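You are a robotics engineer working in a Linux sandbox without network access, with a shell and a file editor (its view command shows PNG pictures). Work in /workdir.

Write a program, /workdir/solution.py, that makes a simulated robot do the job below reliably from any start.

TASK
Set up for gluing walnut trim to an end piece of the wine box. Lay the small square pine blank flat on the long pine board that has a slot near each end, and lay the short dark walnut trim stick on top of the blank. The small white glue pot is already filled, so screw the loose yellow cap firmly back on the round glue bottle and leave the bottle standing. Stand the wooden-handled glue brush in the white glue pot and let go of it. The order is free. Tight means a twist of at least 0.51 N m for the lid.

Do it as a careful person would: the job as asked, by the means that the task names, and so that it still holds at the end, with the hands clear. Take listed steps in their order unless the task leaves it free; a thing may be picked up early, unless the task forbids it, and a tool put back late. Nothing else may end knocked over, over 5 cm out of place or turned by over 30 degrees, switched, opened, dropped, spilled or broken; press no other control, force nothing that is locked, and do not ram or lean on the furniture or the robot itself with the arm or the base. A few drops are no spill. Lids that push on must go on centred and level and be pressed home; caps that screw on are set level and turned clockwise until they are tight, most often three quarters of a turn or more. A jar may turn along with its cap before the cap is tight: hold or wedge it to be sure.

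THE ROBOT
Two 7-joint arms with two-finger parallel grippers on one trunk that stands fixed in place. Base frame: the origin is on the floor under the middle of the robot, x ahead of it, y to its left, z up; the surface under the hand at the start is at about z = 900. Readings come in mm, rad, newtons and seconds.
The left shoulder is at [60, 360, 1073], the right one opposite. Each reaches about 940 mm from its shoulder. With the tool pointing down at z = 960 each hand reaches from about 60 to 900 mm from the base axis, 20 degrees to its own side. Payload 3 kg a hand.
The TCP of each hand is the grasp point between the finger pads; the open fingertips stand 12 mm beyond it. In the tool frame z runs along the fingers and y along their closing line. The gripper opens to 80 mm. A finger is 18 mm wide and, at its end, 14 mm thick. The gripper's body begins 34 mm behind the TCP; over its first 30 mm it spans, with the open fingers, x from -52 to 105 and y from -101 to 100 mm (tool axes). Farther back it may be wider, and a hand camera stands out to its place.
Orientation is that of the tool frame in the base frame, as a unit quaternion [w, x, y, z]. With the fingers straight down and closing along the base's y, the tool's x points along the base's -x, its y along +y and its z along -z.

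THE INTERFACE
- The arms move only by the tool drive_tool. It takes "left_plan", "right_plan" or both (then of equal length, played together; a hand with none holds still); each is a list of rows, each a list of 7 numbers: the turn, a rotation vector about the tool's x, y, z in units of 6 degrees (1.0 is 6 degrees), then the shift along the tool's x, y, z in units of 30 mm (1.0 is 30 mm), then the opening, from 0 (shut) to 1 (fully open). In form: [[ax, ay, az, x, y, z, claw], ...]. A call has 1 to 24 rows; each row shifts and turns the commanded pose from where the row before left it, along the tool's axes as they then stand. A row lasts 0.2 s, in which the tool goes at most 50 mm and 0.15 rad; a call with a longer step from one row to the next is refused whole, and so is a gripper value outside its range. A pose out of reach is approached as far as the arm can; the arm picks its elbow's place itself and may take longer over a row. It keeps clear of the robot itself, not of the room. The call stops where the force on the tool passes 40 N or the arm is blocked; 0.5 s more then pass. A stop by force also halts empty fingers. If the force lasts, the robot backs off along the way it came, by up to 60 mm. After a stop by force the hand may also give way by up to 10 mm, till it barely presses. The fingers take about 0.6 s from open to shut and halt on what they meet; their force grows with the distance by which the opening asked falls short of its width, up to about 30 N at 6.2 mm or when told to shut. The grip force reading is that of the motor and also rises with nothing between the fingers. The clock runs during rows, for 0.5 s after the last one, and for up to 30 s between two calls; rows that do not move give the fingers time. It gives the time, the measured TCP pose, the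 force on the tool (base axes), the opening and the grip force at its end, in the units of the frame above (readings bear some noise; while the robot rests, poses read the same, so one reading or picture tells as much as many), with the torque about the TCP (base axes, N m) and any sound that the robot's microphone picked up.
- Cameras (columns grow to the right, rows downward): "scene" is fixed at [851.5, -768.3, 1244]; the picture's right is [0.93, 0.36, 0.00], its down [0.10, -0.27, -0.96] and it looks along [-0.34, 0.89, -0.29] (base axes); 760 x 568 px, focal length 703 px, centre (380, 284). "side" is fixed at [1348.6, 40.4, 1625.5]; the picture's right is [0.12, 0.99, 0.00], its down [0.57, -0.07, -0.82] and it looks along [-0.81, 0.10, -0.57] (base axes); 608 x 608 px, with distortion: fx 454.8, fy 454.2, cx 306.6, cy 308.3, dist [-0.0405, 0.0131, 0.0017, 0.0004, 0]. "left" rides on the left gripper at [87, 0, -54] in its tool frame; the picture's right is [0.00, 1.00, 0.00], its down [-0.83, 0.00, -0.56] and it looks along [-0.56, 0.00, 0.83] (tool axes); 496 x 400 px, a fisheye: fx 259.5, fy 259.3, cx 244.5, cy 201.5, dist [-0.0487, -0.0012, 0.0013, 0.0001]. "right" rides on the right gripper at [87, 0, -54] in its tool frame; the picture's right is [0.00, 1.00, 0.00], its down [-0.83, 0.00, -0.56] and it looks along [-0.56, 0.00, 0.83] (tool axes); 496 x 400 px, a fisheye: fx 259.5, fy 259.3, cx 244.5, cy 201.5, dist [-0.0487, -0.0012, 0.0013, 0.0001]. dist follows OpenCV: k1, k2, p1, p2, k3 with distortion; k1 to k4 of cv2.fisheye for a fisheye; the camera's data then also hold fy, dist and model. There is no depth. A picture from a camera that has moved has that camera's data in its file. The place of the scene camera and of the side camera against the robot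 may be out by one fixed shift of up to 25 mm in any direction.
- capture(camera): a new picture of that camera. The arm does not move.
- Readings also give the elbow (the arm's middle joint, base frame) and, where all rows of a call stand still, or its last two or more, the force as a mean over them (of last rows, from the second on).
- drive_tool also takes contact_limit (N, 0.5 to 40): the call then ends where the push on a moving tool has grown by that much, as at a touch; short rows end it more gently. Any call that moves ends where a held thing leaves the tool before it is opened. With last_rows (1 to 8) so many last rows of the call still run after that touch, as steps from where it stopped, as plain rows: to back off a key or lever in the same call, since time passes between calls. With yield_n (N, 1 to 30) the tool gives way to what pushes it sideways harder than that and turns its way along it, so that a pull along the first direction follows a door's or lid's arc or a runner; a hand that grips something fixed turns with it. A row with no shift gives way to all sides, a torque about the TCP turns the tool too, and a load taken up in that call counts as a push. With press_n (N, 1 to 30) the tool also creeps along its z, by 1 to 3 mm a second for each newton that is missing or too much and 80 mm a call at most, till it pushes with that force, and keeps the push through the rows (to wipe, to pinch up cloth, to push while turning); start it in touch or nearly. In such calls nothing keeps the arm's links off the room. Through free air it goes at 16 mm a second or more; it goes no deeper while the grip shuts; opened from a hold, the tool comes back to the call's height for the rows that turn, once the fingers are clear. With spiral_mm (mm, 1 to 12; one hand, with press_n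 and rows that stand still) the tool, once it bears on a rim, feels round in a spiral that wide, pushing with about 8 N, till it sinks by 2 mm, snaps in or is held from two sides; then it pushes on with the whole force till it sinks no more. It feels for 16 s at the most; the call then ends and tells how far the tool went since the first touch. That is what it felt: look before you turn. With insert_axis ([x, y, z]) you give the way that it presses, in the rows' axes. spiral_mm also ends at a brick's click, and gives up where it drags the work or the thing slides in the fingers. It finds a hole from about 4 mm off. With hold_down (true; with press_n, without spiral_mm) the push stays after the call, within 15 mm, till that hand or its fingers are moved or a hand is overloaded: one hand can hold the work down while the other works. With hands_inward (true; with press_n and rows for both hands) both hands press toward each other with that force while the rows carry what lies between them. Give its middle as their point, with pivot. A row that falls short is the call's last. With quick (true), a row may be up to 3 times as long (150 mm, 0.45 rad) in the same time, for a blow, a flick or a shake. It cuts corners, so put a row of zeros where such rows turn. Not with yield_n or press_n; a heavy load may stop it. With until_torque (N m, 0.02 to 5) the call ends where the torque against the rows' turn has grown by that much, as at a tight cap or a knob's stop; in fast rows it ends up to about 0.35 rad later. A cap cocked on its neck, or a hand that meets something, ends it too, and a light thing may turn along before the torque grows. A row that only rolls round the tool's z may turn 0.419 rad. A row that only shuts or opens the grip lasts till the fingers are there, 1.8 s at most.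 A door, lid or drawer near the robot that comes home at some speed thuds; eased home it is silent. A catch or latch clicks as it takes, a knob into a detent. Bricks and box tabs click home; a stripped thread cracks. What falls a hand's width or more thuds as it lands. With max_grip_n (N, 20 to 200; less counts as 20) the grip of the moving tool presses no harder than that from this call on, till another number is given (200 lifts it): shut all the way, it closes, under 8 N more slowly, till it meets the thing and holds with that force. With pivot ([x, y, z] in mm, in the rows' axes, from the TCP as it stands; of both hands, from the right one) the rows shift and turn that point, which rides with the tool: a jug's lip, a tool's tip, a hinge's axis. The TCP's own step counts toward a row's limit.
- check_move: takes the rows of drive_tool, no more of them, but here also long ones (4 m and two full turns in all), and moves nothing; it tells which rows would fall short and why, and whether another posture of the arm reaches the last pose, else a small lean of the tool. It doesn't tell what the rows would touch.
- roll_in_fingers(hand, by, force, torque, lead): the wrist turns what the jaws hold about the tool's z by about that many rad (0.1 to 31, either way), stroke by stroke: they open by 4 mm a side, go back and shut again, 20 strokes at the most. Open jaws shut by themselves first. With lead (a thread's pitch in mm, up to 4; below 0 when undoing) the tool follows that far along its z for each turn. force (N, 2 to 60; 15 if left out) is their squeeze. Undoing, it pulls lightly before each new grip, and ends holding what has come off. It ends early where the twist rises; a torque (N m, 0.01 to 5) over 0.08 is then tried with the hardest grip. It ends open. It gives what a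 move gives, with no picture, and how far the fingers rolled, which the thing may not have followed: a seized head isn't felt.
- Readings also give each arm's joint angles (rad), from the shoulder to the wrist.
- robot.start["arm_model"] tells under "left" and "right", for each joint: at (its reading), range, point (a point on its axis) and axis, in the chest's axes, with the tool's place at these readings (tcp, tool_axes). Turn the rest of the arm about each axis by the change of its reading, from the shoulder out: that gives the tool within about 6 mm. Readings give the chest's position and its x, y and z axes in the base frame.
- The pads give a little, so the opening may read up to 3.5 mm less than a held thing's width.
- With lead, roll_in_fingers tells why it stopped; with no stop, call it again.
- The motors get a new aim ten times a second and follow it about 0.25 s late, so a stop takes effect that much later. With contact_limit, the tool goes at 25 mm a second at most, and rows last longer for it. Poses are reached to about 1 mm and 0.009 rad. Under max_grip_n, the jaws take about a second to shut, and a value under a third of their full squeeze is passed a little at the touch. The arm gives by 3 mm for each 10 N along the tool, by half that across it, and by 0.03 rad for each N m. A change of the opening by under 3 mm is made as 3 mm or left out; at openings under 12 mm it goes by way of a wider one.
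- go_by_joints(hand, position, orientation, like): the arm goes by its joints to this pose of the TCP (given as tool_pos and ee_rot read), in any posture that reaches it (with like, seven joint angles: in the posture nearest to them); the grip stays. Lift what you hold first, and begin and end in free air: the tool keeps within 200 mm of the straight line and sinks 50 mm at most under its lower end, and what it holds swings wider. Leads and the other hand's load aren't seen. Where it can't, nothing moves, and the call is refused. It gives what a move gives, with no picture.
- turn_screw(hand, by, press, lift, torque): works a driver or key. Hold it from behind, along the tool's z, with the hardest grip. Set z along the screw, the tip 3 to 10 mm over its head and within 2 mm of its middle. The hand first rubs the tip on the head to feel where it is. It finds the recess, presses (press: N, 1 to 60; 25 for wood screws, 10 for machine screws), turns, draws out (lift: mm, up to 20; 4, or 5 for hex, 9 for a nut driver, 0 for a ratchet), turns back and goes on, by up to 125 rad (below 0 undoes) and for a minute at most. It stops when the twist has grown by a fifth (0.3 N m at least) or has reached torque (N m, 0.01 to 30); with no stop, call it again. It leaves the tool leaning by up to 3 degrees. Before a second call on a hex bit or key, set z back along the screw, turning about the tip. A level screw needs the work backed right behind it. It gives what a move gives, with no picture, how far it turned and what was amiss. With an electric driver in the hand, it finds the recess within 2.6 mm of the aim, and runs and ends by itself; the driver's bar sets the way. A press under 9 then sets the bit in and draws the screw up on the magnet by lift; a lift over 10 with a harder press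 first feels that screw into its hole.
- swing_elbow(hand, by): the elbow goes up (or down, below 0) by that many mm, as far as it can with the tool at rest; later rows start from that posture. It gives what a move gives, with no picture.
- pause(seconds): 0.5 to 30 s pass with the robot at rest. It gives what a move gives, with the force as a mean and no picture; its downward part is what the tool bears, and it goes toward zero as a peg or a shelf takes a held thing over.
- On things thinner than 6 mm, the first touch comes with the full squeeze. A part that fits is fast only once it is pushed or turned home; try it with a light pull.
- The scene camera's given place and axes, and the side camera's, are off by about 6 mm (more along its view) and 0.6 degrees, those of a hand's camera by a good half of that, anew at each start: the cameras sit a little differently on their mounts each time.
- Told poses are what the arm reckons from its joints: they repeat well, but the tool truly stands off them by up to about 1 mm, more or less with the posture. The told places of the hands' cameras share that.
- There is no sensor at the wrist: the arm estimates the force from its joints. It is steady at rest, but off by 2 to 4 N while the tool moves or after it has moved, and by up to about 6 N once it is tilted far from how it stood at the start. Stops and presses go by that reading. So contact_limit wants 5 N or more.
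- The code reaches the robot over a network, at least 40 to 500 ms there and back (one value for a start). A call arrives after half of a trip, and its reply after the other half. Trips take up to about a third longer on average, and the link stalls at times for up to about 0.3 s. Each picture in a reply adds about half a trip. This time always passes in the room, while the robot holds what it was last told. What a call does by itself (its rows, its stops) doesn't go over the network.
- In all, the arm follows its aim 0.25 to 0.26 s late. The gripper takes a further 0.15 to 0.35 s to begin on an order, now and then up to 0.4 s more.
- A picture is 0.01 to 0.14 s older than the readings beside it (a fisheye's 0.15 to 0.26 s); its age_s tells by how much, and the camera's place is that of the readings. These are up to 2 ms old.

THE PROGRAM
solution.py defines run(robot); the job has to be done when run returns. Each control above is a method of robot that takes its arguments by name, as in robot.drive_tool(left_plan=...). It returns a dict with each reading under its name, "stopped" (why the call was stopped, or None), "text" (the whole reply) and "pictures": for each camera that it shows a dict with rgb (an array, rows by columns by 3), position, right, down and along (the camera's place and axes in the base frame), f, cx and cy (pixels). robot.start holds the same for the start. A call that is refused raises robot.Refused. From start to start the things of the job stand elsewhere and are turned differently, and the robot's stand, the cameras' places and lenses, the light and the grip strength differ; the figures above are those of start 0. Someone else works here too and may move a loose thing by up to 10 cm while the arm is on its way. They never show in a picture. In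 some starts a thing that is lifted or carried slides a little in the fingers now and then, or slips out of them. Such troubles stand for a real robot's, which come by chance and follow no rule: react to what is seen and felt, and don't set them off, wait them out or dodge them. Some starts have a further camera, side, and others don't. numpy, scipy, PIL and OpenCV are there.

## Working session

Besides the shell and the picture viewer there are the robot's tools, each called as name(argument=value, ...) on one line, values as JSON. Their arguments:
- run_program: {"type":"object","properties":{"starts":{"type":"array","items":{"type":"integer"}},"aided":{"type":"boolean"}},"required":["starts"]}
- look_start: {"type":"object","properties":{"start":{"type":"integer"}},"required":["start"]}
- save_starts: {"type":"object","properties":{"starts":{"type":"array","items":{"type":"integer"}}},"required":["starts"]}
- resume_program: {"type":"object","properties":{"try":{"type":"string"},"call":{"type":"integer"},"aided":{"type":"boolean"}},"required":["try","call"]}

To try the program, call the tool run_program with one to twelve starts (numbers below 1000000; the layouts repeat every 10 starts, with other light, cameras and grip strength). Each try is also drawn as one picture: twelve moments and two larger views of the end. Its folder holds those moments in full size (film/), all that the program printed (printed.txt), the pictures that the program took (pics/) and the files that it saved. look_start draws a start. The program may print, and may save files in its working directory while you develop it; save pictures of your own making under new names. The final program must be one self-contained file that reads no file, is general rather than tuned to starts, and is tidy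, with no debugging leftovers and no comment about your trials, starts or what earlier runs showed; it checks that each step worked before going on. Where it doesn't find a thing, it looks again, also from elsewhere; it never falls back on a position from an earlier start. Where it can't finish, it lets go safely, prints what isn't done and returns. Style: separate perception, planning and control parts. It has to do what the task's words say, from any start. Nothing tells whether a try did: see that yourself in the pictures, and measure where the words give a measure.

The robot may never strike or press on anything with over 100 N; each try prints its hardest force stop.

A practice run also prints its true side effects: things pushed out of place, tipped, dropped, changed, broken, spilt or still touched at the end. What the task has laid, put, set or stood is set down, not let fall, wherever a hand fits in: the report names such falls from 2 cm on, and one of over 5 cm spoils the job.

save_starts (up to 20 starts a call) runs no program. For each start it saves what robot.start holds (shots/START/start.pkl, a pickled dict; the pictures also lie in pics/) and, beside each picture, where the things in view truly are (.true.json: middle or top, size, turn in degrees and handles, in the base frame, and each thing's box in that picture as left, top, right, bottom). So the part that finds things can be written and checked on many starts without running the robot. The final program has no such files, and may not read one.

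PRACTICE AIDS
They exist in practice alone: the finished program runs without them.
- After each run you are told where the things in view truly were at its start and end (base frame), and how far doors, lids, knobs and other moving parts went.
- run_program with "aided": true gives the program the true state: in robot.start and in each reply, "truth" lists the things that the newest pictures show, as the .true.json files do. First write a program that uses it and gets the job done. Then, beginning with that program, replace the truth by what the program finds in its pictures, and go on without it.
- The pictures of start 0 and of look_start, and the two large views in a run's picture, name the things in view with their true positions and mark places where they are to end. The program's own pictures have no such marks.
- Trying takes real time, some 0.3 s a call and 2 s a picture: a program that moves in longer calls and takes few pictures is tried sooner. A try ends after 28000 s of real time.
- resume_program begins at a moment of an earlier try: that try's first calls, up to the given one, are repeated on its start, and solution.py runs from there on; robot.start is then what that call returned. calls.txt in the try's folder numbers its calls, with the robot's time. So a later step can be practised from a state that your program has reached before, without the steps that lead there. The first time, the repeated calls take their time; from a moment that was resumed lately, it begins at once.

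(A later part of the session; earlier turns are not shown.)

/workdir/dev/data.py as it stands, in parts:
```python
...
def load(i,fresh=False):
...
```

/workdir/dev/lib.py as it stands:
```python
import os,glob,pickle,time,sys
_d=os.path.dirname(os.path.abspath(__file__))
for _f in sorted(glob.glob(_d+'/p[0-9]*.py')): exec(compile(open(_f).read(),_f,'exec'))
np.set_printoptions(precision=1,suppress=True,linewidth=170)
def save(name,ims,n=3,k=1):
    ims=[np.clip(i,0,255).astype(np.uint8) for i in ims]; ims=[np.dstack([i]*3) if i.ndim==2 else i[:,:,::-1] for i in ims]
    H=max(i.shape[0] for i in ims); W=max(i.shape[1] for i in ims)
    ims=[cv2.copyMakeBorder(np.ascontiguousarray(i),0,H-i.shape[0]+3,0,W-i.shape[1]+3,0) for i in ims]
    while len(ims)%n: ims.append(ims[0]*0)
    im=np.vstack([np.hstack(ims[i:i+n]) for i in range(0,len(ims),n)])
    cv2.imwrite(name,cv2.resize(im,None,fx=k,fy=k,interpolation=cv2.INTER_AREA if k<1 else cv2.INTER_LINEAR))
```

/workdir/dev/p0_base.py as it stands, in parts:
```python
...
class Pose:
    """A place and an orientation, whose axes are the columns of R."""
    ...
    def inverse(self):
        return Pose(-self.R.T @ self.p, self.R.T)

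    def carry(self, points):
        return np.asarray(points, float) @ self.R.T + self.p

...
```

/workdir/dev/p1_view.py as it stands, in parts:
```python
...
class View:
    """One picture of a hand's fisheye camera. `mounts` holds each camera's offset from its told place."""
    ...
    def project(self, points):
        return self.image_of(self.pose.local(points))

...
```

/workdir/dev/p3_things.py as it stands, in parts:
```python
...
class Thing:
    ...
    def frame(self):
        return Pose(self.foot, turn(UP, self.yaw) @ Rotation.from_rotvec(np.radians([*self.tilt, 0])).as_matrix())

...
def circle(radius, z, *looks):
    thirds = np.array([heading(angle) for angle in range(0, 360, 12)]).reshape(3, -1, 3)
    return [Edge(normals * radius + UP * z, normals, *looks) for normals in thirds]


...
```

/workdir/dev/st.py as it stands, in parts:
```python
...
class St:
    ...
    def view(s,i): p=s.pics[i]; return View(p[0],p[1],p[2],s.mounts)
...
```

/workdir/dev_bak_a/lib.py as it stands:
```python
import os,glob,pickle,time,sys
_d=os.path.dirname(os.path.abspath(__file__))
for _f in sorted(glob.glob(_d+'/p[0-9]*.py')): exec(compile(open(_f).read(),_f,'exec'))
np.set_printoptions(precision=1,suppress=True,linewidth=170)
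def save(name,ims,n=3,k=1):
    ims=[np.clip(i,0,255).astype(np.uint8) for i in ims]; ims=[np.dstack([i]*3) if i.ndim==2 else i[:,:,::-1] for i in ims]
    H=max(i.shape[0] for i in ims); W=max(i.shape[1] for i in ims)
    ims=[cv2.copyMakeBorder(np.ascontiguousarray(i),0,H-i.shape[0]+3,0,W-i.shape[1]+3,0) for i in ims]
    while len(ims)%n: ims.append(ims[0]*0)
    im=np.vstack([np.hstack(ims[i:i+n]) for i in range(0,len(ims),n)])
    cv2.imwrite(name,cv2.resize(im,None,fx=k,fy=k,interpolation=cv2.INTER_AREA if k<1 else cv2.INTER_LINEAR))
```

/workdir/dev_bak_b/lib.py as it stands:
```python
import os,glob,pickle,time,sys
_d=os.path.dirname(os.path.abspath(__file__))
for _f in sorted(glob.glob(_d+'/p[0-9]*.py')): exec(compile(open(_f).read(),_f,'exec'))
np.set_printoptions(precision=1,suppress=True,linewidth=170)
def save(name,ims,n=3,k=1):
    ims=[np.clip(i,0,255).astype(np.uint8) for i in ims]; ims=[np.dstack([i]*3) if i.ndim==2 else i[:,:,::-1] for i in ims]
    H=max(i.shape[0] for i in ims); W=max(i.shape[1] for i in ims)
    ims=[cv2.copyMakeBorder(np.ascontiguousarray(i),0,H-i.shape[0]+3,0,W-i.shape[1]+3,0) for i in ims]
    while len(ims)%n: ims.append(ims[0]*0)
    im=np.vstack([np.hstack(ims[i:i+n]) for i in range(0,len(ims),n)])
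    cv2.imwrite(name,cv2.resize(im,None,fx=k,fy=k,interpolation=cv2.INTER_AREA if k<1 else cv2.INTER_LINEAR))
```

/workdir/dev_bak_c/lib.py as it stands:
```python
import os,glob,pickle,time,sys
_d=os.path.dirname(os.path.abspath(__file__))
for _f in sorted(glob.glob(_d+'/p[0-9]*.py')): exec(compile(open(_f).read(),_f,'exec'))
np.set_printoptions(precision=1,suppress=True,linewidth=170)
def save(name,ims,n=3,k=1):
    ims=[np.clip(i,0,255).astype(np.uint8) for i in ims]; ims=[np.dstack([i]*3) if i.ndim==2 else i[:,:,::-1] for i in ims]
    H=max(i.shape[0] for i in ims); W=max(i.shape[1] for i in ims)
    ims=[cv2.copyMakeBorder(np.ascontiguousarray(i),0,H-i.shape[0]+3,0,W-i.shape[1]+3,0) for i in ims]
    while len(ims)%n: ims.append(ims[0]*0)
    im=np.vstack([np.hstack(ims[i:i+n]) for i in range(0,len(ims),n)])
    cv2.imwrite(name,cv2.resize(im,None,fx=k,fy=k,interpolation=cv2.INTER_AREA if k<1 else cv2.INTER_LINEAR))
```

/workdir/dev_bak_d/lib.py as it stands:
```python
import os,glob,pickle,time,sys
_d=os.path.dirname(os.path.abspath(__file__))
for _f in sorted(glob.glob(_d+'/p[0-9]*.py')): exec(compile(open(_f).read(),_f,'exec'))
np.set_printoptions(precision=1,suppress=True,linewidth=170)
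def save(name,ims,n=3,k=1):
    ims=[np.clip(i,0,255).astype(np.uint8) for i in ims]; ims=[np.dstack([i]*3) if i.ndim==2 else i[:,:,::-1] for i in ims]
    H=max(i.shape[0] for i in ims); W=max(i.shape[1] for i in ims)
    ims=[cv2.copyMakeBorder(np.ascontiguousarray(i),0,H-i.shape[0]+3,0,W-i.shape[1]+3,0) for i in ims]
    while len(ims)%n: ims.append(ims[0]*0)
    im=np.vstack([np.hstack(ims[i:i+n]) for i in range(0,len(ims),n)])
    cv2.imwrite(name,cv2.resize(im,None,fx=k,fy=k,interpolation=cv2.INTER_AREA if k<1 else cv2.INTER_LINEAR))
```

run_program(starts=[61,63,65,66,67,72,70,74], aided=true)

```text
start 61: the program ran to its end; ended at 1804 s after 1045 calls; force stops 0; side effects: none; picture: runs/042_start61/film.png
truly, at the start (base frame, mm): square pine blank middle [281.0, -214.0, 909.0], turned -7.0 degrees; pine board face top [480.0, -312.0, 918.0], turned -90.0 degrees; short walnut trim middle [403.0, -412.0, 905.0], turned 87.0 degrees; round glue bottle middle [449.0, 71.0, 984.0], turned -163.0 degrees; glue brush middle [346.0, 291.0, 905.0], turned 89.0 degrees; glue pot top [778.0, 21.0, 904.0], turned -145.0 degrees; black stand middle [2870.0, -2191.0, 457.0], turned -90.0 degrees; sanding disc middle [703.0, 190.0, 1025.0], turned to 0.0 degrees (shut 0.0, open 360.0); sanding block middle [560.0, 143.0, 915.0], turned 0.0 degrees; slotted pine board middle [480.0, -312.0, 909.0], turned -90.0 degrees; sliding box lid middle [745.0, -363.0, 1000.0], slid to 0.0 (shut 0.0, open 330.0); sander switch middle [775.0, 107.0, 988.0], turned to -22.0 degrees (shut -22.0, open 22.0); lid middle [400.0, -22.0, 910.0], turned -90.0 degrees; pine wine box middle [745.0, -350.0, 956.0], turned -90.0 degrees; beech joining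 wafer middle [527.0, -536.0, 906.0], turned -87.0 degrees; beech joining wafer middle [555.0, -536.0, 906.0], turned -92.0 degrees
truly, at the end (base frame, mm): square pine blank middle [281.0, -214.0, 909.0], turned -7.0 degrees; pine board face top [480.0, -312.0, 918.0], turned -90.0 degrees; short walnut trim middle [403.0, -412.0, 905.0], turned 87.0 degrees; round glue bottle middle [449.0, 71.0, 984.0], turned -163.0 degrees; glue brush middle [376.0, 254.0, 905.0], turned 92.0 degrees; glue pot top [778.0, 21.0, 904.0], turned -145.0 degrees; black stand middle [2870.0, -2191.0, 457.0], turned -90.0 degrees; sanding block middle [560.0, 143.0, 915.0], turned 0.0 degrees; lid middle [400.0, -22.0, 910.0], turned -90.0 degrees; sanding disc middle [703.0, 190.0, 1025.0], turned to 0.0 degrees (shut 0.0, open 360.0); sander switch middle [775.0, 107.0, 988.0], turned to -22.0 degrees (shut -22.0, open 22.0)
truly, parts that move: sanding disc turns from 0 (shut) to 360 (open) degrees: 0 at the start, 0 to 0 on the way, 0 at the end; sliding box lid slides from 0 (shut) to 330 (open) mm: 0 at the start, 0 to 0 on the way, 0 at the end; sander switch turns from -22 (shut) to 22 (open) degrees: -22 at the start, -22 to -22 on the way, -22 at the end
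-2.7 -4.4 -3.7 -2.9 -0.2 -3.2 -0.1 -0.2 -0.2 -0.2 -3.6 -0.2

start 63: the program ran to its end; ended at 1436 s after 917 calls; force stops 0; side effects: none; picture: runs/042_start63/film.png
truly, at the start (base frame, mm): square pine blank middle [600.0, -40.0, 909.0], turned 2.0 degrees; pine board face top [791.0, 84.0, 918.0], turned -85.0 degrees; short walnut trim middle [604.0, -165.0, 905.0], turned 72.0 degrees; round glue bottle middle [566.0, 95.0, 984.0], turned -54.0 degrees; glue brush middle [707.0, 435.0, 905.0], turned -10.0 degrees; glue pot top [836.0, 331.0, 904.0], turned 149.0 degrees; black stand middle [3170.0, -1791.0, 457.0], turned -90.0 degrees; lid middle [700.0, 300.0, 910.0], turned -90.0 degrees
truly, at the end (base frame, mm): square pine blank middle [600.0, -40.0, 909.0], turned 2.0 degrees; pine board face top [791.0, 84.0, 918.0], turned -85.0 degrees; short walnut trim middle [604.0, -165.0, 905.0], turned 72.0 degrees; round glue bottle middle [566.0, 95.0, 984.0], turned -54.0 degrees; glue brush middle [700.0, 448.0, 905.0], turned -18.0 degrees; glue pot top [836.0, 331.0, 904.0], turned 149.0 degrees; black stand middle [3170.0, -1791.0, 457.0], turned -90.0 degrees; lid middle [700.0, 300.0, 910.0], turned -90.0 degrees; sanding block middle [860.0, 465.0, 915.0], turned 0.0 degrees; glue pot middle [836.0, 331.0, 920.0], turned 149.0 degrees; sanding disc middle [1003.0, 590.0, 1025.0], turned to 0.0 degrees (shut 0.0, open 360.0)
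truly, parts that move: sliding box lid slides from 0 (shut) to 330 (open) mm: 0 at the start, 0 to 0 on the way, 0 at the end; sanding disc turns from 0 (shut) to 360 (open) degrees: 0 at the start, 0 to 0 on the way, 0 at the end; sander switch turns from -22 (shut) to 22 (open) degrees: -22 at the start, -22 to -22 on the way, -22 at the end
-2.5 -2.1 -0.1 -1.9 -5.0 -0.0 0.0 -4.9 0.0 -0.0 -3.4 -4.2 -0.0

start 65: the program ran to its end; ended at 1498 s after 953 calls; force stops 0; side effects: none; picture: runs/042_start65/film.png
truly, at the start (base frame, mm): square pine blank middle [568.0, -99.0, 909.0], turned 174.0 degrees; pine board face top [740.0, -134.0, 918.0], turned 110.0 degrees; short walnut trim middle [526.0, -318.0, 905.0], turned -70.0 degrees; round glue bottle middle [533.0, 49.0, 984.0], turned 11.0 degrees; glue brush middle [593.0, 303.0, 905.0], turned 6.0 degrees; glue pot top [760.0, 164.0, 904.0], turned 13.0 degrees; black stand middle [3120.0, -1841.0, 457.0], turned -90.0 degrees; lid middle [650.0, 123.0, 910.0], turned -90.0 degrees; glue pot middle [760.0, 164.0, 920.0], turned 13.0 degrees; sanding block middle [810.0, 288.0, 915.0], turned 0.0 degrees
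truly, at the end (base frame, mm): square pine blank middle [568.0, -99.0, 909.0], turned 174.0 degrees; pine board face top [740.0, -134.0, 918.0], turned 110.0 degrees; short walnut trim middle [526.0, -318.0, 905.0], turned -70.0 degrees; round glue bottle middle [533.0, 49.0, 984.0], turned 11.0 degrees; glue brush middle [669.0, 308.0, 905.0], turned 52.0 degrees; glue pot top [760.0, 164.0, 904.0], turned 13.0 degrees; black stand middle [3120.0, -1841.0, 457.0], turned -90.0 degrees; lid middle [650.0, 123.0, 910.0], turned -90.0 degrees; glue pot middle [760.0, 164.0, 920.0], turned 13.0 degrees; sanding block middle [810.0, 288.0, 915.0], turned 0.0 degrees; tape measure middle [980.0, 270.0, 933.0], turned -20.0 degrees
truly, parts that move: sanding disc turns from 0 (shut) to 360 (open) degrees: 0 at the start, 0 to 0 on the way, 0 at the end; sander switch turns from -22 (shut) to 22 (open) degrees: -22 at the start, -22 to -22 on the way, -22 at the end; sliding box lid slides from 0 (shut) to 330 (open) mm: 0 at the start, 0 to 0 on the way, 0 at the end
-0.2 -0.2 -0.2 -0.2 -2.5 -0.2 -0.1 -0.2 -0.1 -0.1 -0.3 -0.3

start 66: the program ran to its end; ended at 1386 s after 952 calls; force stops 0; side effects: none; picture: runs/042_start66/film.png
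truly, at the start (base frame, mm): square pine blank middle [525.0, 74.0, 909.0], turned 58.0 degrees; pine board face top [739.0, 35.0, 918.0], turned -90.0 degrees; short walnut trim middle [500.0, -111.0, 905.0], turned -53.0 degrees; round glue bottle middle [574.0, 303.0, 984.0], turned -99.0 degrees; glue brush middle [658.0, 548.0, 905.0], turned 87.0 degrees; glue pot top [761.0, 368.0, 904.0], turned 100.0 degrees; lid middle [650.0, 302.0, 910.0], turned -90.0 degrees
truly, at the end (base frame, mm): square pine blank middle [525.0, 74.0, 909.0], turned 58.0 degrees; pine board face top [739.0, 35.0, 918.0], turned -90.0 degrees; short walnut trim middle [500.0, -111.0, 905.0], turned -53.0 degrees; round glue bottle middle [574.0, 303.0, 984.0], turned -99.0 degrees; glue brush middle [652.0, 538.0, 905.0], turned 86.0 degrees; glue pot top [761.0, 368.0, 904.0], turned 100.0 degrees; black stand middle [3120.0, -1791.0, 457.0], turned -90.0 degrees; glue pot middle [761.0, 368.0, 920.0], turned 100.0 degrees; sanding block middle [810.0, 467.0, 915.0], turned 0.0 degrees; lid middle [650.0, 302.0, 910.0], turned -90.0 degrees; sanding disc middle [953.0, 590.0, 1025.0], turned to 0.0 degrees (shut 0.0, open 360.0); sander switch middle [1025.0, 507.0, 988.0], turned to -22.0 degrees (shut -22.0, open 22.0); tape measure middle [980.0, 320.0, 933.0], turned -20.0 degrees
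truly, parts that move: sanding disc turns from 0 (shut) to 360 (open) degrees: 0 at the start, 0 to 0 on the way, 0 at the end; sander switch turns from -22 (shut) to 22 (open) degrees: -22 at the start, -22 to -22 on the way, -22 at the end; sliding box lid slides from 0 (shut) to 330 (open) mm: 0 at the start, 0 to 0 on the way, 0 at the end
-2.6 -4.0 -3.1 -0.0 -0.2 -0.2 -3.3 -2.3 -1.9 -0.0 -2.1 -3.0 -0.2

start 67: the program ran to its end; ended at 762 s after 489 calls; force stops 0; side effects: none; picture: runs/042_start67/film.png
truly, at the start (base frame, mm): square pine blank middle [544.0, -4.0, 909.0], turned -15.0 degrees; pine board face top [781.0, -9.0, 918.0], turned 113.0 degrees; short walnut trim middle [522.0, -118.0, 905.0], turned -167.0 degrees; round glue bottle middle [556.0, 124.0, 984.0], turned -17.0 degrees; glue brush middle [689.0, 435.0, 905.0], turned 122.0 degrees; glue pot top [733.0, 272.0, 904.0], turned -94.0 degrees; lid middle [650.0, 246.0, 910.0], turned -90.0 degrees; glue pot middle [733.0, 272.0, 920.0], turned -94.0 degrees; sanding block middle [810.0, 411.0, 915.0], turned 0.0 degrees; slotted pine board middle [781.0, -9.0, 909.0], turned 113.0 degrees; beech joining wafer middle [777.0, -268.0, 906.0], turned -87.0 degrees; beech joining wafer middle [805.0, -268.0, 906.0], turned -92.0 degrees; beech joining wafer middle [777.0, -330.0, 906.0], turned -94.0 degrees; shallow steel tray middle [805.0, -299.0, 907.0], turned -90.0 degrees
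truly, at the end (base frame, mm): square pine blank middle [544.0, -4.0, 909.0], turned -15.0 degrees; pine board face top [781.0, -9.0, 918.0], turned 113.0 degrees; short walnut trim middle [522.0, -118.0, 905.0], turned -167.0 degrees; round glue bottle middle [556.0, 124.0, 984.0], turned -17.0 degrees; glue brush middle [694.0, 468.0, 905.0], turned 122.0 degrees; glue pot top [733.0, 272.0, 904.0], turned -94.0 degrees; black stand middle [3120.0, -1791.0, 457.0], turned -90.0 degrees; sanding block middle [810.0, 411.0, 915.0], turned 0.0 degrees; glue pot middle [733.0, 272.0, 920.0], turned -94.0 degrees; sanding disc middle [953.0, 590.0, 1025.0], turned to 0.0 degrees (shut 0.0, open 360.0); lid middle [650.0, 246.0, 910.0], turned -90.0 degrees; tape measure middle [980.0, 320.0, 933.0], turned -20.0 degrees
truly, parts that move: sliding box lid slides from 0 (shut) to 330 (open) mm: 0 at the start, 0 to 0 on the way, 0 at the end; sanding disc turns from 0 (shut) to 360 (open) degrees: 0 at the start, 0 to 0 on the way, 0 at the end; sander switch turns from -22 (shut) to 22 (open) degrees: -22 at the start, -22 to -22 on the way, -22 at the end
-5.9 -0.1 -3.7 -0.1 -0.2 -0.0

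start 72: the program ran to its end; ended at 1027 s after 549 calls; force stops 0; side effects: sanding block was pushed out of place; picture: runs/042_start72/film.png
truly, at the start (base frame, mm): square pine blank middle [314.0, 429.0, 909.0], turned 45.0 degrees; pine board face top [501.0, 622.0, 918.0], turned 155.0 degrees; short walnut trim middle [437.0, 334.0, 905.0], turned -59.0 degrees; round glue bottle middle [124.0, 584.0, 984.0], turned -134.0 degrees; glue brush middle [86.0, 817.0, 905.0], turned 113.0 degrees; glue pot top [362.0, 895.0, 904.0], turned 124.0 degrees; black stand middle [3507.0, 906.0, 457.0], turned -45.0 degrees; slotted pine board middle [501.0, 622.0, 909.0], turned 155.0 degrees; sliding box lid middle [713.0, 695.0, 1000.0], slid to 0.0 (shut 0.0, open 330.0); beech joining wafer middle [681.0, 418.0, 906.0], turned -42.0 degrees; beech joining wafer middle [701.0, 438.0, 906.0], turned -47.0 degrees; beech joining wafer middle [720.0, 458.0, 906.0], turned -41.0 degrees; pine wine box middle [703.0, 704.0, 956.0], turned -45.0 degrees; shallow steel tray middle [722.0, 416.0, 907.0], turned -45.0 degrees; beech joining wafer middle [725.0, 374.0, 906.0], turned -49.0 degrees; beech joining wafer middle [744.0, 394.0, 906.0], turned -40.0 degrees
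truly, at the end (base frame, mm): square pine blank middle [314.0, 429.0, 909.0], turned 45.0 degrees; pine board face top [501.0, 622.0, 918.0], turned 155.0 degrees; short walnut trim middle [437.0, 334.0, 905.0], turned -59.0 degrees; round glue bottle middle [124.0, 584.0, 984.0], turned -134.0 degrees; glue brush middle [83.0, 819.0, 922.0], turned 113.0 degrees; glue pot top [362.0, 895.0, 904.0], turned 124.0 degrees; lid middle [227.0, 692.0, 910.0], turned -45.0 degrees
truly, parts that move: sliding box lid slides from 0 (shut) to 330 (open) mm: 0 at the start, 0 to 0 on the way, 0 at the end; sanding disc turns from 0 (shut) to 360 (open) degrees: 0 at the start, 0 to 0 on the way, 0 at the end; sander switch turns from -22 (shut) to 22 (open) degrees: -22 at the start, -22 to -22 on the way, -22 at the end
-15.9 11.8 7.5 12.3

start 70: the program ran to its end; ended at 1533 s after 931 calls; force stops 0; side effects: none; picture: runs/042_start70/film.png
truly, at the start (base frame, mm): square pine blank middle [559.0, -42.0, 909.0], turned -20.0 degrees; pine board face top [781.0, -35.0, 918.0], turned 57.0 degrees; short walnut trim middle [670.0, -288.0, 905.0], turned 34.0 degrees; round glue bottle middle [518.0, 108.0, 984.0], turned -6.0 degrees; glue brush middle [499.0, 424.0, 905.0], turned 88.0 degrees; glue pot top [748.0, 516.0, 904.0], turned 82.0 degrees; black stand middle [3120.0, -1841.0, 457.0], turned -90.0 degrees; slotted pine board middle [781.0, -35.0, 909.0], turned 57.0 degrees; beech joining wafer middle [777.0, -276.0, 906.0], turned -87.0 degrees; lid middle [650.0, 238.0, 910.0], turned -90.0 degrees; beech joining wafer middle [805.0, -276.0, 906.0], turned -92.0 degrees; beech joining wafer middle [777.0, -338.0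, 906.0], turned -94.0 degrees; shallow steel tray middle [805.0, -307.0, 907.0], turned -90.0 degrees; beech joining wafer middle [833.0, -276.0, 906.0], turned -86.0 degrees
truly, at the end (base frame, mm): square pine blank middle [559.0, -42.0, 909.0], turned -20.0 degrees; pine board face top [781.0, -35.0, 918.0], turned 57.0 degrees; short walnut trim middle [670.0, -288.0, 905.0], turned 34.0 degrees; round glue bottle middle [518.0, 108.0, 984.0], turned -6.0 degrees; glue brush middle [626.0, 470.0, 905.0], turned 139.0 degrees; glue pot top [748.0, 516.0, 904.0], turned 82.0 degrees; black stand middle [3120.0, -1841.0, 457.0], turned -90.0 degrees; glue pot middle [748.0, 516.0, 920.0], turned 82.0 degrees; sanding block middle [810.0, 403.0, 915.0], turned 0.0 degrees; lid middle [650.0, 238.0, 910.0], turned -90.0 degrees; sanding disc middle [953.0, 540.0, 1025.0], turned to 0.0 degrees (shut 0.0, open 360.0); tape measure middle [980.0, 270.0, 933.0], turned -20.0 degrees
truly, parts that move: sliding box lid slides from 0 (shut) to 330 (open) mm: 0 at the start, 0 to 0 on the way, 0 at the end; sanding disc turns from 0 (shut) to 360 (open) degrees: 0 at the start, 0 to 0 on the way, 0 at the end; sander switch turns from -22 (shut) to 22 (open) degrees: -22 at the start, -22 to -22 on the way, -22 at the end
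-2.1 -0.1 -0.1 -0.1 -0.2 -2.4 0.0 -0.1 -0.1 -0.3 -0.0 -0.2 -0.1 -4.7

start 74: the program ran to its end; ended at 1543 s after 943 calls; force stops 0; side effects: none; picture: runs/042_start74/film.png
truly, at the start (base frame, mm): square pine blank middle [498.0, -54.0, 909.0], turned -59.0 degrees; pine board face top [655.0, -40.0, 918.0], turned -88.0 degrees; short walnut trim middle [474.0, -242.0, 905.0], turned -148.0 degrees; round glue bottle middle [626.0, 336.0, 984.0], turned 39.0 degrees; glue brush middle [492.0, 334.0, 905.0], turned -107.0 degrees; glue pot top [753.0, 210.0, 904.0], turned -163.0 degrees; black stand middle [3070.0, -1841.0, 457.0], turned -90.0 degrees; lid middle [600.0, 226.0, 910.0], turned -90.0 degrees; sanding block middle [760.0, 391.0, 915.0], turned 0.0 degrees; slotted pine board middle [655.0, -40.0, 909.0], turned -88.0 degrees; glue pot middle [753.0, 210.0, 920.0], turned -163.0 degrees; beech joining wafer middle [727.0, -288.0, 906.0], turned -87.0 degrees
truly, at the end (base frame, mm): square pine blank middle [498.0, -54.0, 909.0], turned -59.0 degrees; pine board face top [655.0, -40.0, 918.0], turned -88.0 degrees; short walnut trim middle [474.0, -242.0, 905.0], turned -148.0 degrees; round glue bottle middle [626.0, 336.0, 984.0], turned 39.0 degrees; glue brush middle [555.0, 363.0, 905.0], turned -106.0 degrees; glue pot top [753.0, 210.0, 904.0], turned -163.0 degrees; black stand middle [3070.0, -1841.0, 457.0], turned -90.0 degrees; sanding block middle [760.0, 391.0, 915.0], turned 0.0 degrees; lid middle [600.0, 226.0, 910.0], turned -90.0 degrees; glue pot middle [753.0, 210.0, 920.0], turned -163.0 degrees; sanding disc middle [903.0, 540.0, 1025.0], turned to 0.0 degrees (shut 0.0,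 open 360.0); sander switch middle [975.0, 457.0, 988.0], turned to -22.0 degrees (shut -22.0, open 22.0)
truly, parts that move: sanding disc turns from 0 (shut) to 360 (open) degrees: 0 at the start, 0 to 0 on the way, 0 at the end; sander switch turns from -22 (shut) to 22 (open) degrees: -22 at the start, -22 to -22 on the way, -22 at the end; sliding box lid slides from 0 (shut) to 330 (open) mm: 0 at the start, 0 to 0 on the way, 0 at the end
-3.6 -0.2 -1.7 -0.3 -2.2 -4.0 -0.2 -3.7 -2.2 -0.2 -0.3 -0.3 -11.2 -0.2
```

View /workdir/runs/042_start72/film.png

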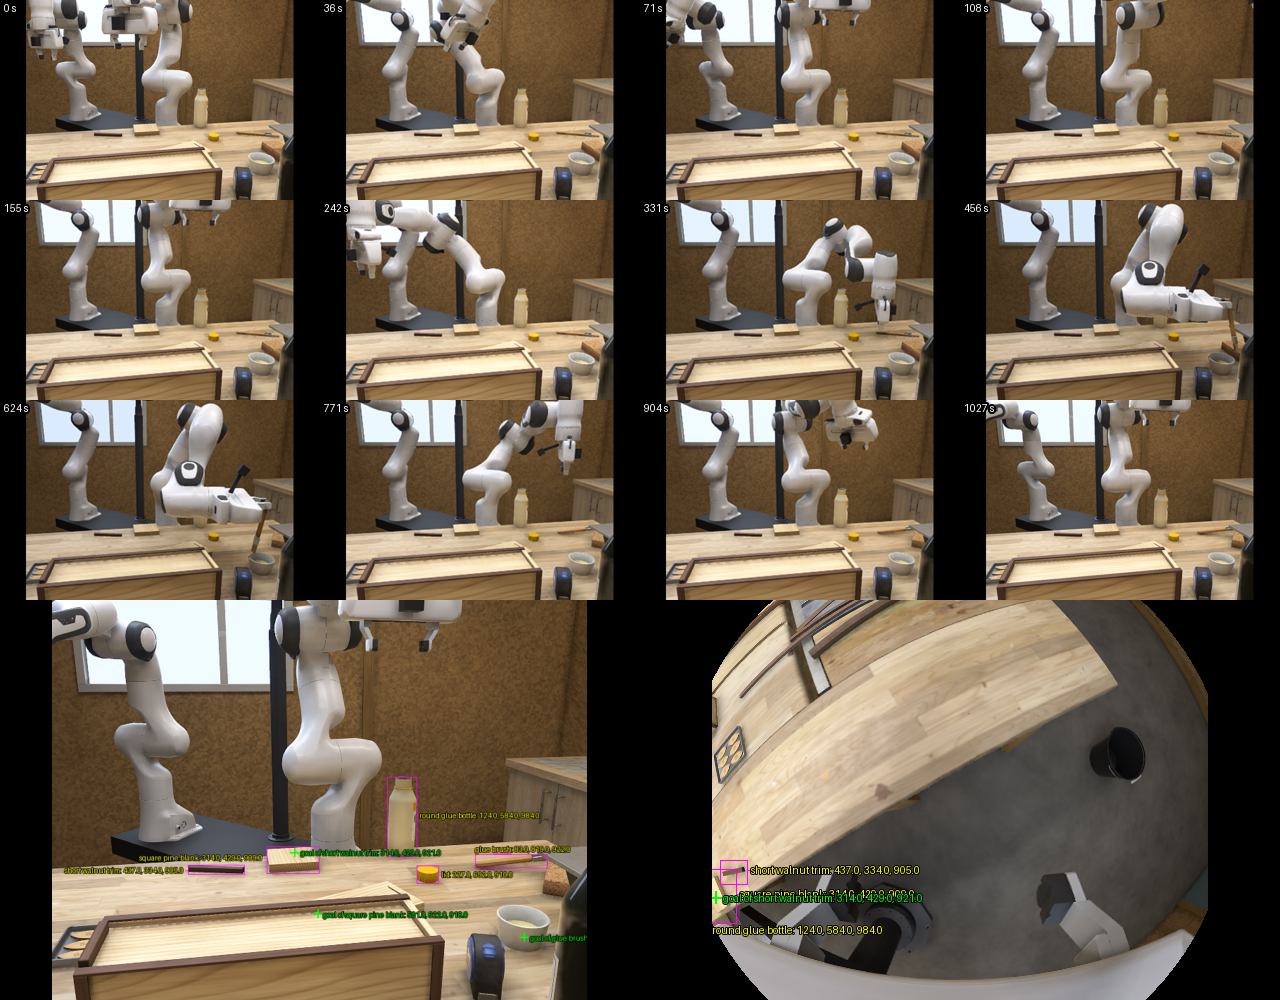

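```bash
cd /workdir/runs/042_start72; python3 - <<'E'
import pickle
for d in pickle.load(open('pairs.pkl','rb')):
    print(d['grip'],d['frame'][0].round(),round(d['u'],1),[(p[1],p[4].get('centre'),p[4].get('tilt')) for p in d['pics']])
E
grep -n -i "stop" calls.txt | cut -c1-200 | head; head -3 calls.txt | cut -c1-300
```

```text
(0, 0, -66) [ 86. 812. 900.] -15.9 [(13.0, [87.0, 812.0, 906.0], 0), (13.0, [387.0, 850.0, 1040.0], 105), (13.0, [352.0, 911.0, 1041.0], 105)]
(0, 0, -66) [ 86. 812. 900.] 11.8 [(13.2, [86.0, 815.0, 922.0], 12), (13.2, [404.0, 821.0, 1035.0], 79), (13.2, [369.0, 882.0, 1036.0], 79)]
(0, 0, -66) [ 86. 812. 900.] 7.5 [(13.2, [85.0, 816.0, 922.0], 12), (13.0, [403.0, 826.0, 1032.0], 83), (13.0, [367.0, 886.0, 1033.0], 82)]
(0, 0, -66) [ 86. 812. 900.] 12.3 [(13.2, [84.0, 818.0, 922.0], 12), (13.2, [405.0, 820.0, 1033.0], 78), (13.2, [371.0, 880.0, 1031.0], 78)]
1 1.1 s drive_tool
2 2.7 s drive_tool
3 4.8 s go_by_joints
```

```bash
cd /workdir/dev
cat > pr.py <<'E'
from lib import *
import pickle,glob
def samples():
    for f in sorted(glob.glob('/workdir/runs/042_start*/pairs.pkl')):
        for n,d in enumerate(pickle.load(open(f,'rb'))):
            M={k:Pose(*m) for k,m in d['mounts'].items()}; d['id']=f[-12:-10]+':%d'%n
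            d['views']=[View(d['hand'],p[0],p[1],M) for p in d['pics']]; d['tools']=[Pose(p[2],p[3]) for p in d['pics']]
            d['F']=Pose(*d['frame']); yield d
E
python3 - <<'E'
from pr import *
ims=[]; import collections; C=collections.Counter()
for d in samples():
    C[d['grip']]+=1
    if d['id'] in('61:0','63:4','66:2','70:0','74:12'):
        print(d['id'],d['grip'],d['u'])
        for i in (0,2):
            v=d['views'][i]; im=cv2.resize(v.rgb[205:395,205:285],None,fx=3,fy=3,interpolation=cv2.INTER_CUBIC).astype(np.float32)
            F=d['tools'][i]@d['tools'][0].inverse()@d['F']
            for p in v.project(F.carry([[-80,0,0],[-80,0,10],[28,0,10],[29,0,11.5],[52,0,11.5],[80,0,8],[-70,7,6],[-70,-7,6],[20,7,6],[20,-7,6]])):
                cv2.circle(im,(int((p[0]-205+.5)*3),int((p[1]-205+.5)*3)),2,(255,0,0),-1)
            ims.append(im)
print(C); save('/tmp/a.png',ims,5)
E
```

```text
61:0 (0, -10, -66) -2.691197062985946
63:4 (0, 0, -50) -4.961147014323955
66:2 (0, 0, -50) -3.0585460097520296
70:0 (0, 0, -50) -2.134723196168131
74:12 (0, 0, -66) -11.156098991670776
Counter({(0, 0, -50): 26, (0, -10, -50): 19, (0, 0, -66): 15, (0, -20, -50): 12, (0, -10, -66): 8, (0, 0, -25): 4, (0, -20, -66): 2, (0, -10, -25): 2})
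```

View /tmp/a.png

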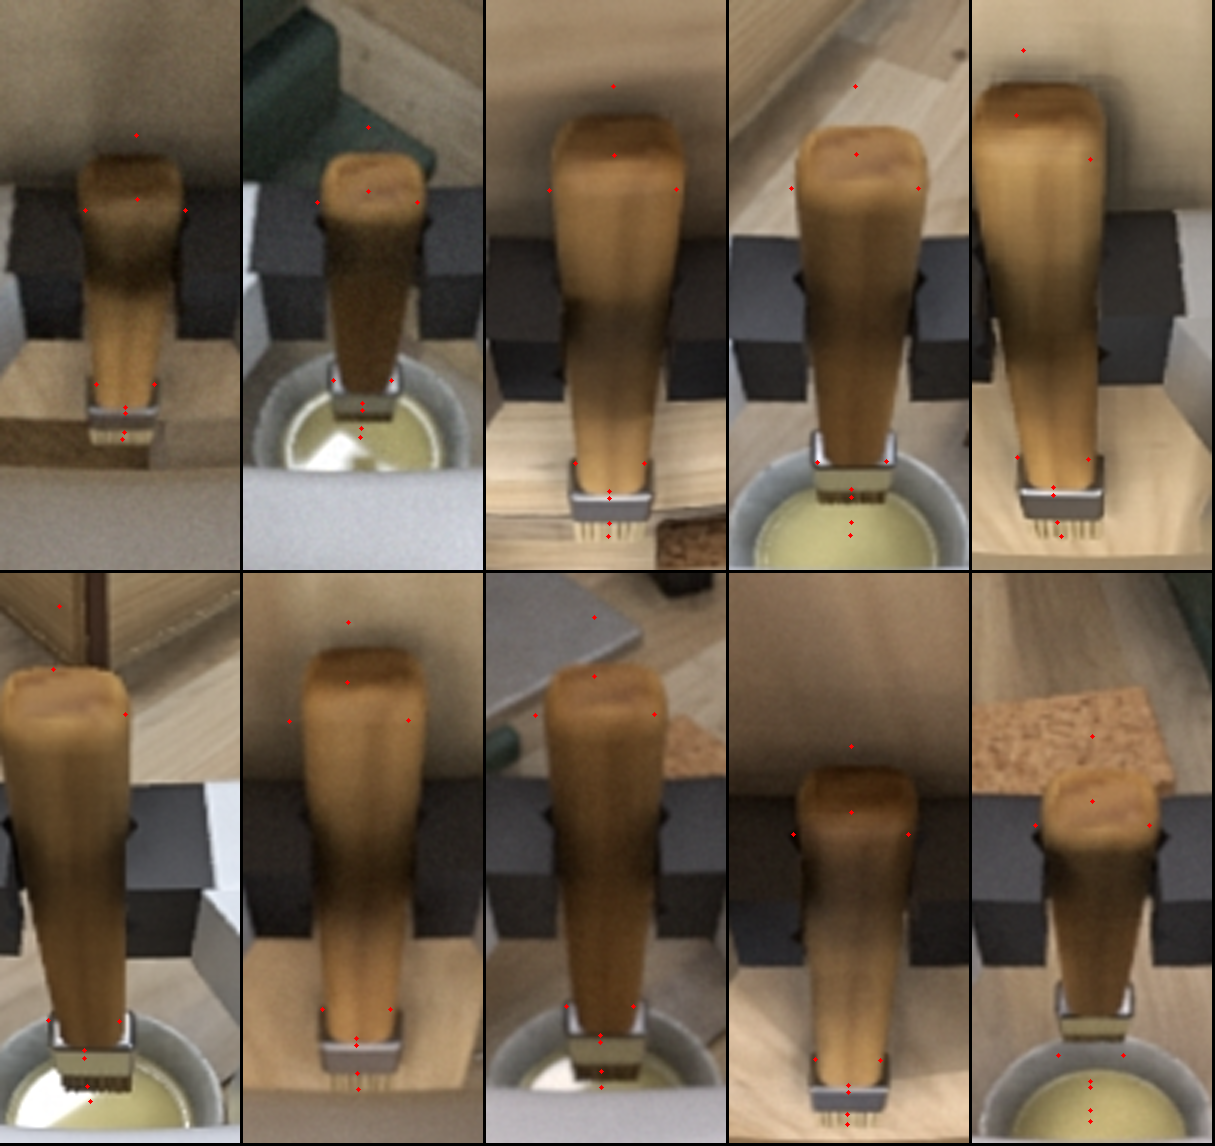

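```bash
cd /workdir/dev; cat > /tmp/dr.py <<'E'
import sys; sys.path.insert(0,'/workdir/dev')
from pr import *
def droop(view,frame,along,mode):
    A=np.arange(24,-18,-0.1); piv=np.array([along,0,5.])
    edge=np.array([[28,y,10] for y in (-3,-1.5,0,1.5,3)],float)-piv
    pts=frame.carry(piv+edge@Rotation.from_rotvec(np.radians(A)[:,None]*[0,1,0]).as_matrix().transpose(0,2,1))
    rgb=cv2.remap(view.rgb.astype(np.float32),view.project(pts),None,cv2.INTER_LINEAR).mean(1)
    r,g,b=rgb.T
    c={'lrg':np.log((r+6)/(g+6)),'lrb':np.log((r+6)/(b+6)),'rg':r-g,'rb':r-b,'s':(r-b)/(r+b)}[mode]
    c=ndimage.gaussian_filter1d(c,2)
    hi=ndimage.minimum_filter1d(c,25,origin=12); 
    step=np.roll(hi,10)-np.roll(ndimage.minimum_filter1d(c,11),-10); step[:25]=step[-15:]=-99
    i=np.argmax(step>0.6*step.max()); i+=np.argmax(step[i:i+25])
    top=np.median(c[max(i-30,0):i-10]); low=c[i:i+18].min(); j=i-15+np.argmax(c[i-15:]<(top+low)/2)
    return A[j]
R=[]
for d in samples():
    row=[d['id'],d['grip'],-d['u']]
    Fs=[T@d['tools'][0].inverse()@d['F'] for T in d['tools']]
    R.append((d['id'],d['grip'],-d['u'],{m:[droop(v,F,d['grip'][2],m) for v,F in zip(d['views'],Fs)] for m in ('lrg','lrb','rg','rb','s')}))
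import pickle; pickle.dump(R,open('/tmp/dr.pkl','wb'))
ok=[r for r in R if not(r[0][:2]=='72' and r[0]!='72:0')]
u=np.array([r[2] for r in ok]); sl=u>1
for m in ('lrg','lrb','rg','rb','s'):
    E=np.array([r[3][m] for r in ok])
    for nm,e in (('abs near',E[:,1]),('abs over',E[:,2]),('dif near',E[:,1]-E[:,0]),('dif over',E[:,2]-E[:,0])):
        x=e-u; good=abs(x)<2.5
        print(m,nm,'bad',(~good).sum(),'noslip %.2f+-%.2f slip %.2f+-%.2f'%(x[good&~sl].mean(),x[good&~sl].std(),x[good&sl].mean(),x[good&sl].std()))
E
python3 /tmp/dr.py
```

```text
lrg abs near bad 16 noslip -1.68+-0.55 slip -1.16+-0.59
lrg abs over bad 15 noslip -1.72+-0.49 slip -1.23+-0.56
lrg dif near bad 3 noslip -1.29+-0.61 slip -0.94+-0.78
lrg dif over bad 7 noslip -1.29+-0.53 slip -0.88+-0.62
lrb abs near bad 12 noslip -1.55+-0.53 slip -1.12+-0.67
lrb abs over bad 13 noslip -1.59+-0.53 slip -1.14+-0.60
lrb dif near bad 3 noslip -1.21+-0.60 slip -0.96+-0.84
lrb dif over bad 5 noslip -1.25+-0.59 slip -0.94+-0.75
rg abs near bad 23 noslip -1.48+-0.58 slip -1.07+-0.64
rg abs over bad 9 noslip -1.65+-0.53 slip -1.20+-0.61
rg dif near bad 20 noslip -0.78+-0.60 slip -0.57+-0.76
rg dif over bad 7 noslip -0.99+-0.56 slip -0.65+-0.70
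rb abs near bad 42 noslip -1.24+-0.52 slip -0.70+-0.60
rb abs over bad 54 noslip -1.37+-0.62 slip -0.85+-0.62
rb dif near bad 39 noslip -0.61+-0.59 slip -0.35+-0.84
rb dif over bad 51 noslip -0.73+-0.68 slip -0.63+-0.99
s abs near bad 25 noslip -1.60+-0.58 slip -1.12+-0.64
s abs over bad 26 noslip -1.62+-0.56 slip -1.19+-0.60
s dif near bad 8 noslip -1.09+-0.72 slip -1.07+-0.87
s dif over bad 10 noslip -1.12+-0.71 slip -1.05+-0.78/tmp/dr.py:9: RuntimeWarning: invalid value encountered in divide
  c={'lrg':np.log((r+6)/(g+6)),'lrb':np.log((r+6)/(b+6)),'rg':r-g,'rb':r-b,'s':(r-b)/(r+b)}[mode]
```

```bash
cd /workdir/dev; python3 - <<'E'
from pr import *
ims=[]; seen=set()
for d in samples():
    if abs(d['u'])<.5 and d['id'][:2] not in seen and len(seen)<7:
        seen.add(d['id'][:2]); print(d['id'],d['grip'],round(d['u'],2))
        P=d['views'][0].project(d['F'].carry([[28,0,10]]))[0]
        for i in (0,1,2):
            im=cv2.resize(cv2.getRectSubPix(d['views'][i].rgb,(40,34),(float(P[0]),float(P[1]))),None,fx=4.5,fy=6,interpolation=cv2.INTER_CUBIC).astype(np.float32)
            im[102,::6]=(255,0,0); ims.append((i,im))
save('/tmp/a.png',[im for k in range(3) for i,im in ims if i==k],7)
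E
```

```text
61:4 (0, -20, -50) -0.22
63:2 (0, -10, -50) -0.11
65:0 (0, 0, -50) -0.16
66:3 (0, 0, -66) -0.02
67:1 (0, 0, -50) -0.06
70:1 (0, 0, -50) -0.1
74:1 (0, -10, -66) -0.16
```

View /tmp/a.png

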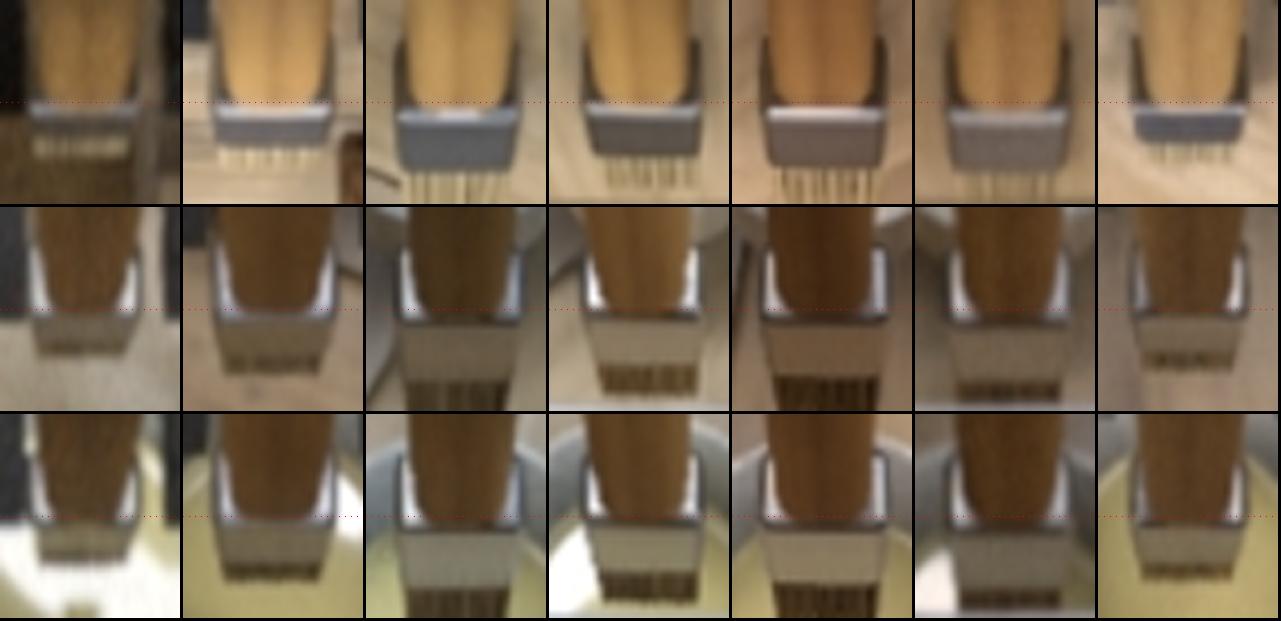

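```bash
cd /workdir/dev; cat > /tmp/dr.py <<'E'
import sys; sys.path.insert(0,'/workdir/dev')
from pr import *
A=np.arange(24,-18,-0.1)
def strip(view,frame,along,x,z,w=3):
    piv=np.array([along,0,5.]); edge=np.array([[x,y,z] for y in np.linspace(-w,w,7)],float)-piv
    pts=frame.carry(piv+edge@Rotation.from_rotvec(np.radians(A)[:,None]*[0,1,0]).as_matrix().transpose(0,2,1))
    return cv2.remap(view.rgb.astype(np.float32),view.project(pts),None,cv2.INTER_LINEAR).mean(1)
def droop(view,frame,along):
    r,g,b=np.log(strip(view,frame,along,28.5,11.3)+6).T
    c=ndimage.gaussian_filter1d(r-b,2)
    hi=ndimage.minimum_filter1d(c,25,origin=12)
    step=np.roll(hi,10)-np.roll(ndimage.minimum_filter1d(c,11),-10); step[:25]=step[-15:]=-99
    i=np.argmax(step>0.6*step.max()); i+=np.argmax(step[i:i+25])
    far=strip(view,frame,along,53,10.5,5)
    out=[A[i]]
    for im in (far,np.log(far+6),(far/255)**2.2):
        G=np.linalg.norm(ndimage.gaussian_filter1d(im,3,axis=0,order=1),axis=1)
        lo=max(i-13,0); out.append(A[lo+np.argmax(G[lo:i+14])])
    return out
R=[]
for d in samples():
    Fs=[T@d['tools'][0].inverse()@d['F'] for T in d['tools']]
    R.append((d['id'],d['grip'],-d['u'],[droop(v,F,d['grip'][2]) for v,F in zip(d['views'],Fs)]))
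import pickle; pickle.dump(R,open('/tmp/dr.pkl','wb'))
ok=[r for r in R if not(r[0][:2]=='72' and r[0]!='72:0')]
u=np.array([r[2] for r in ok]); sl=u>1
for m in range(4):
    E=np.array([r[3] for r in ok])[:,:,m]
    for nm,e in (('abs grip',E[:,0]+u),('abs near',E[:,1]),('abs over',E[:,2]),('dif near',E[:,1]-E[:,0]),('dif over',E[:,2]-E[:,0])):
        x=e-u; good=abs(x-np.median(x))<1.8
        print(m,nm,'bad',(~good).sum(),'noslip %.2f+-%.2f slip %.2f+-%.2f'%(x[good&~sl].mean(),x[good&~sl].std(),x[good&sl].mean(),x[good&sl].std()))
E
python3 /tmp/dr.py
```

```text
0 abs grip bad 1 noslip 0.91+-0.22 slip 0.98+-0.26
0 abs near bad 2 noslip -0.26+-0.61 slip 0.03+-0.65
0 abs over bad 1 noslip -0.29+-0.61 slip 0.11+-0.69
0 dif near bad 5 noslip -1.21+-0.64 slip -0.91+-0.70
0 dif over bad 5 noslip -1.16+-0.67 slip -0.84+-0.70
1 abs grip bad 23 noslip 0.03+-0.66 slip 0.11+-0.63
1 abs near bad 19 noslip -1.37+-0.44 slip -1.03+-0.51
1 abs over bad 13 noslip -1.36+-0.46 slip -1.06+-0.50
1 dif near bad 22 noslip -0.97+-0.76 slip -1.19+-0.95
1 dif over bad 17 noslip -1.08+-0.76 slip -1.02+-0.95
2 abs grip bad 21 noslip 0.09+-0.67 slip 0.24+-0.72
2 abs near bad 18 noslip -1.43+-0.43 slip -1.08+-0.54
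2 abs over bad 13 noslip -1.43+-0.47 slip -1.07+-0.59
2 dif near bad 22 noslip -1.08+-0.81 slip -1.29+-0.85
2 dif over bad 18 noslip -1.24+-0.88 slip -1.20+-0.95
3 abs grip bad 25 noslip -0.01+-0.65 slip -0.04+-0.53
3 abs near bad 17 noslip -1.33+-0.43 slip -1.04+-0.43
3 abs over bad 12 noslip -1.24+-0.54 slip -1.00+-0.50
3 dif near bad 22 noslip -0.89+-0.65 slip -1.01+-0.85
3 dif over bad 17 noslip -0.93+-0.72 slip -0.92+-0.89
```

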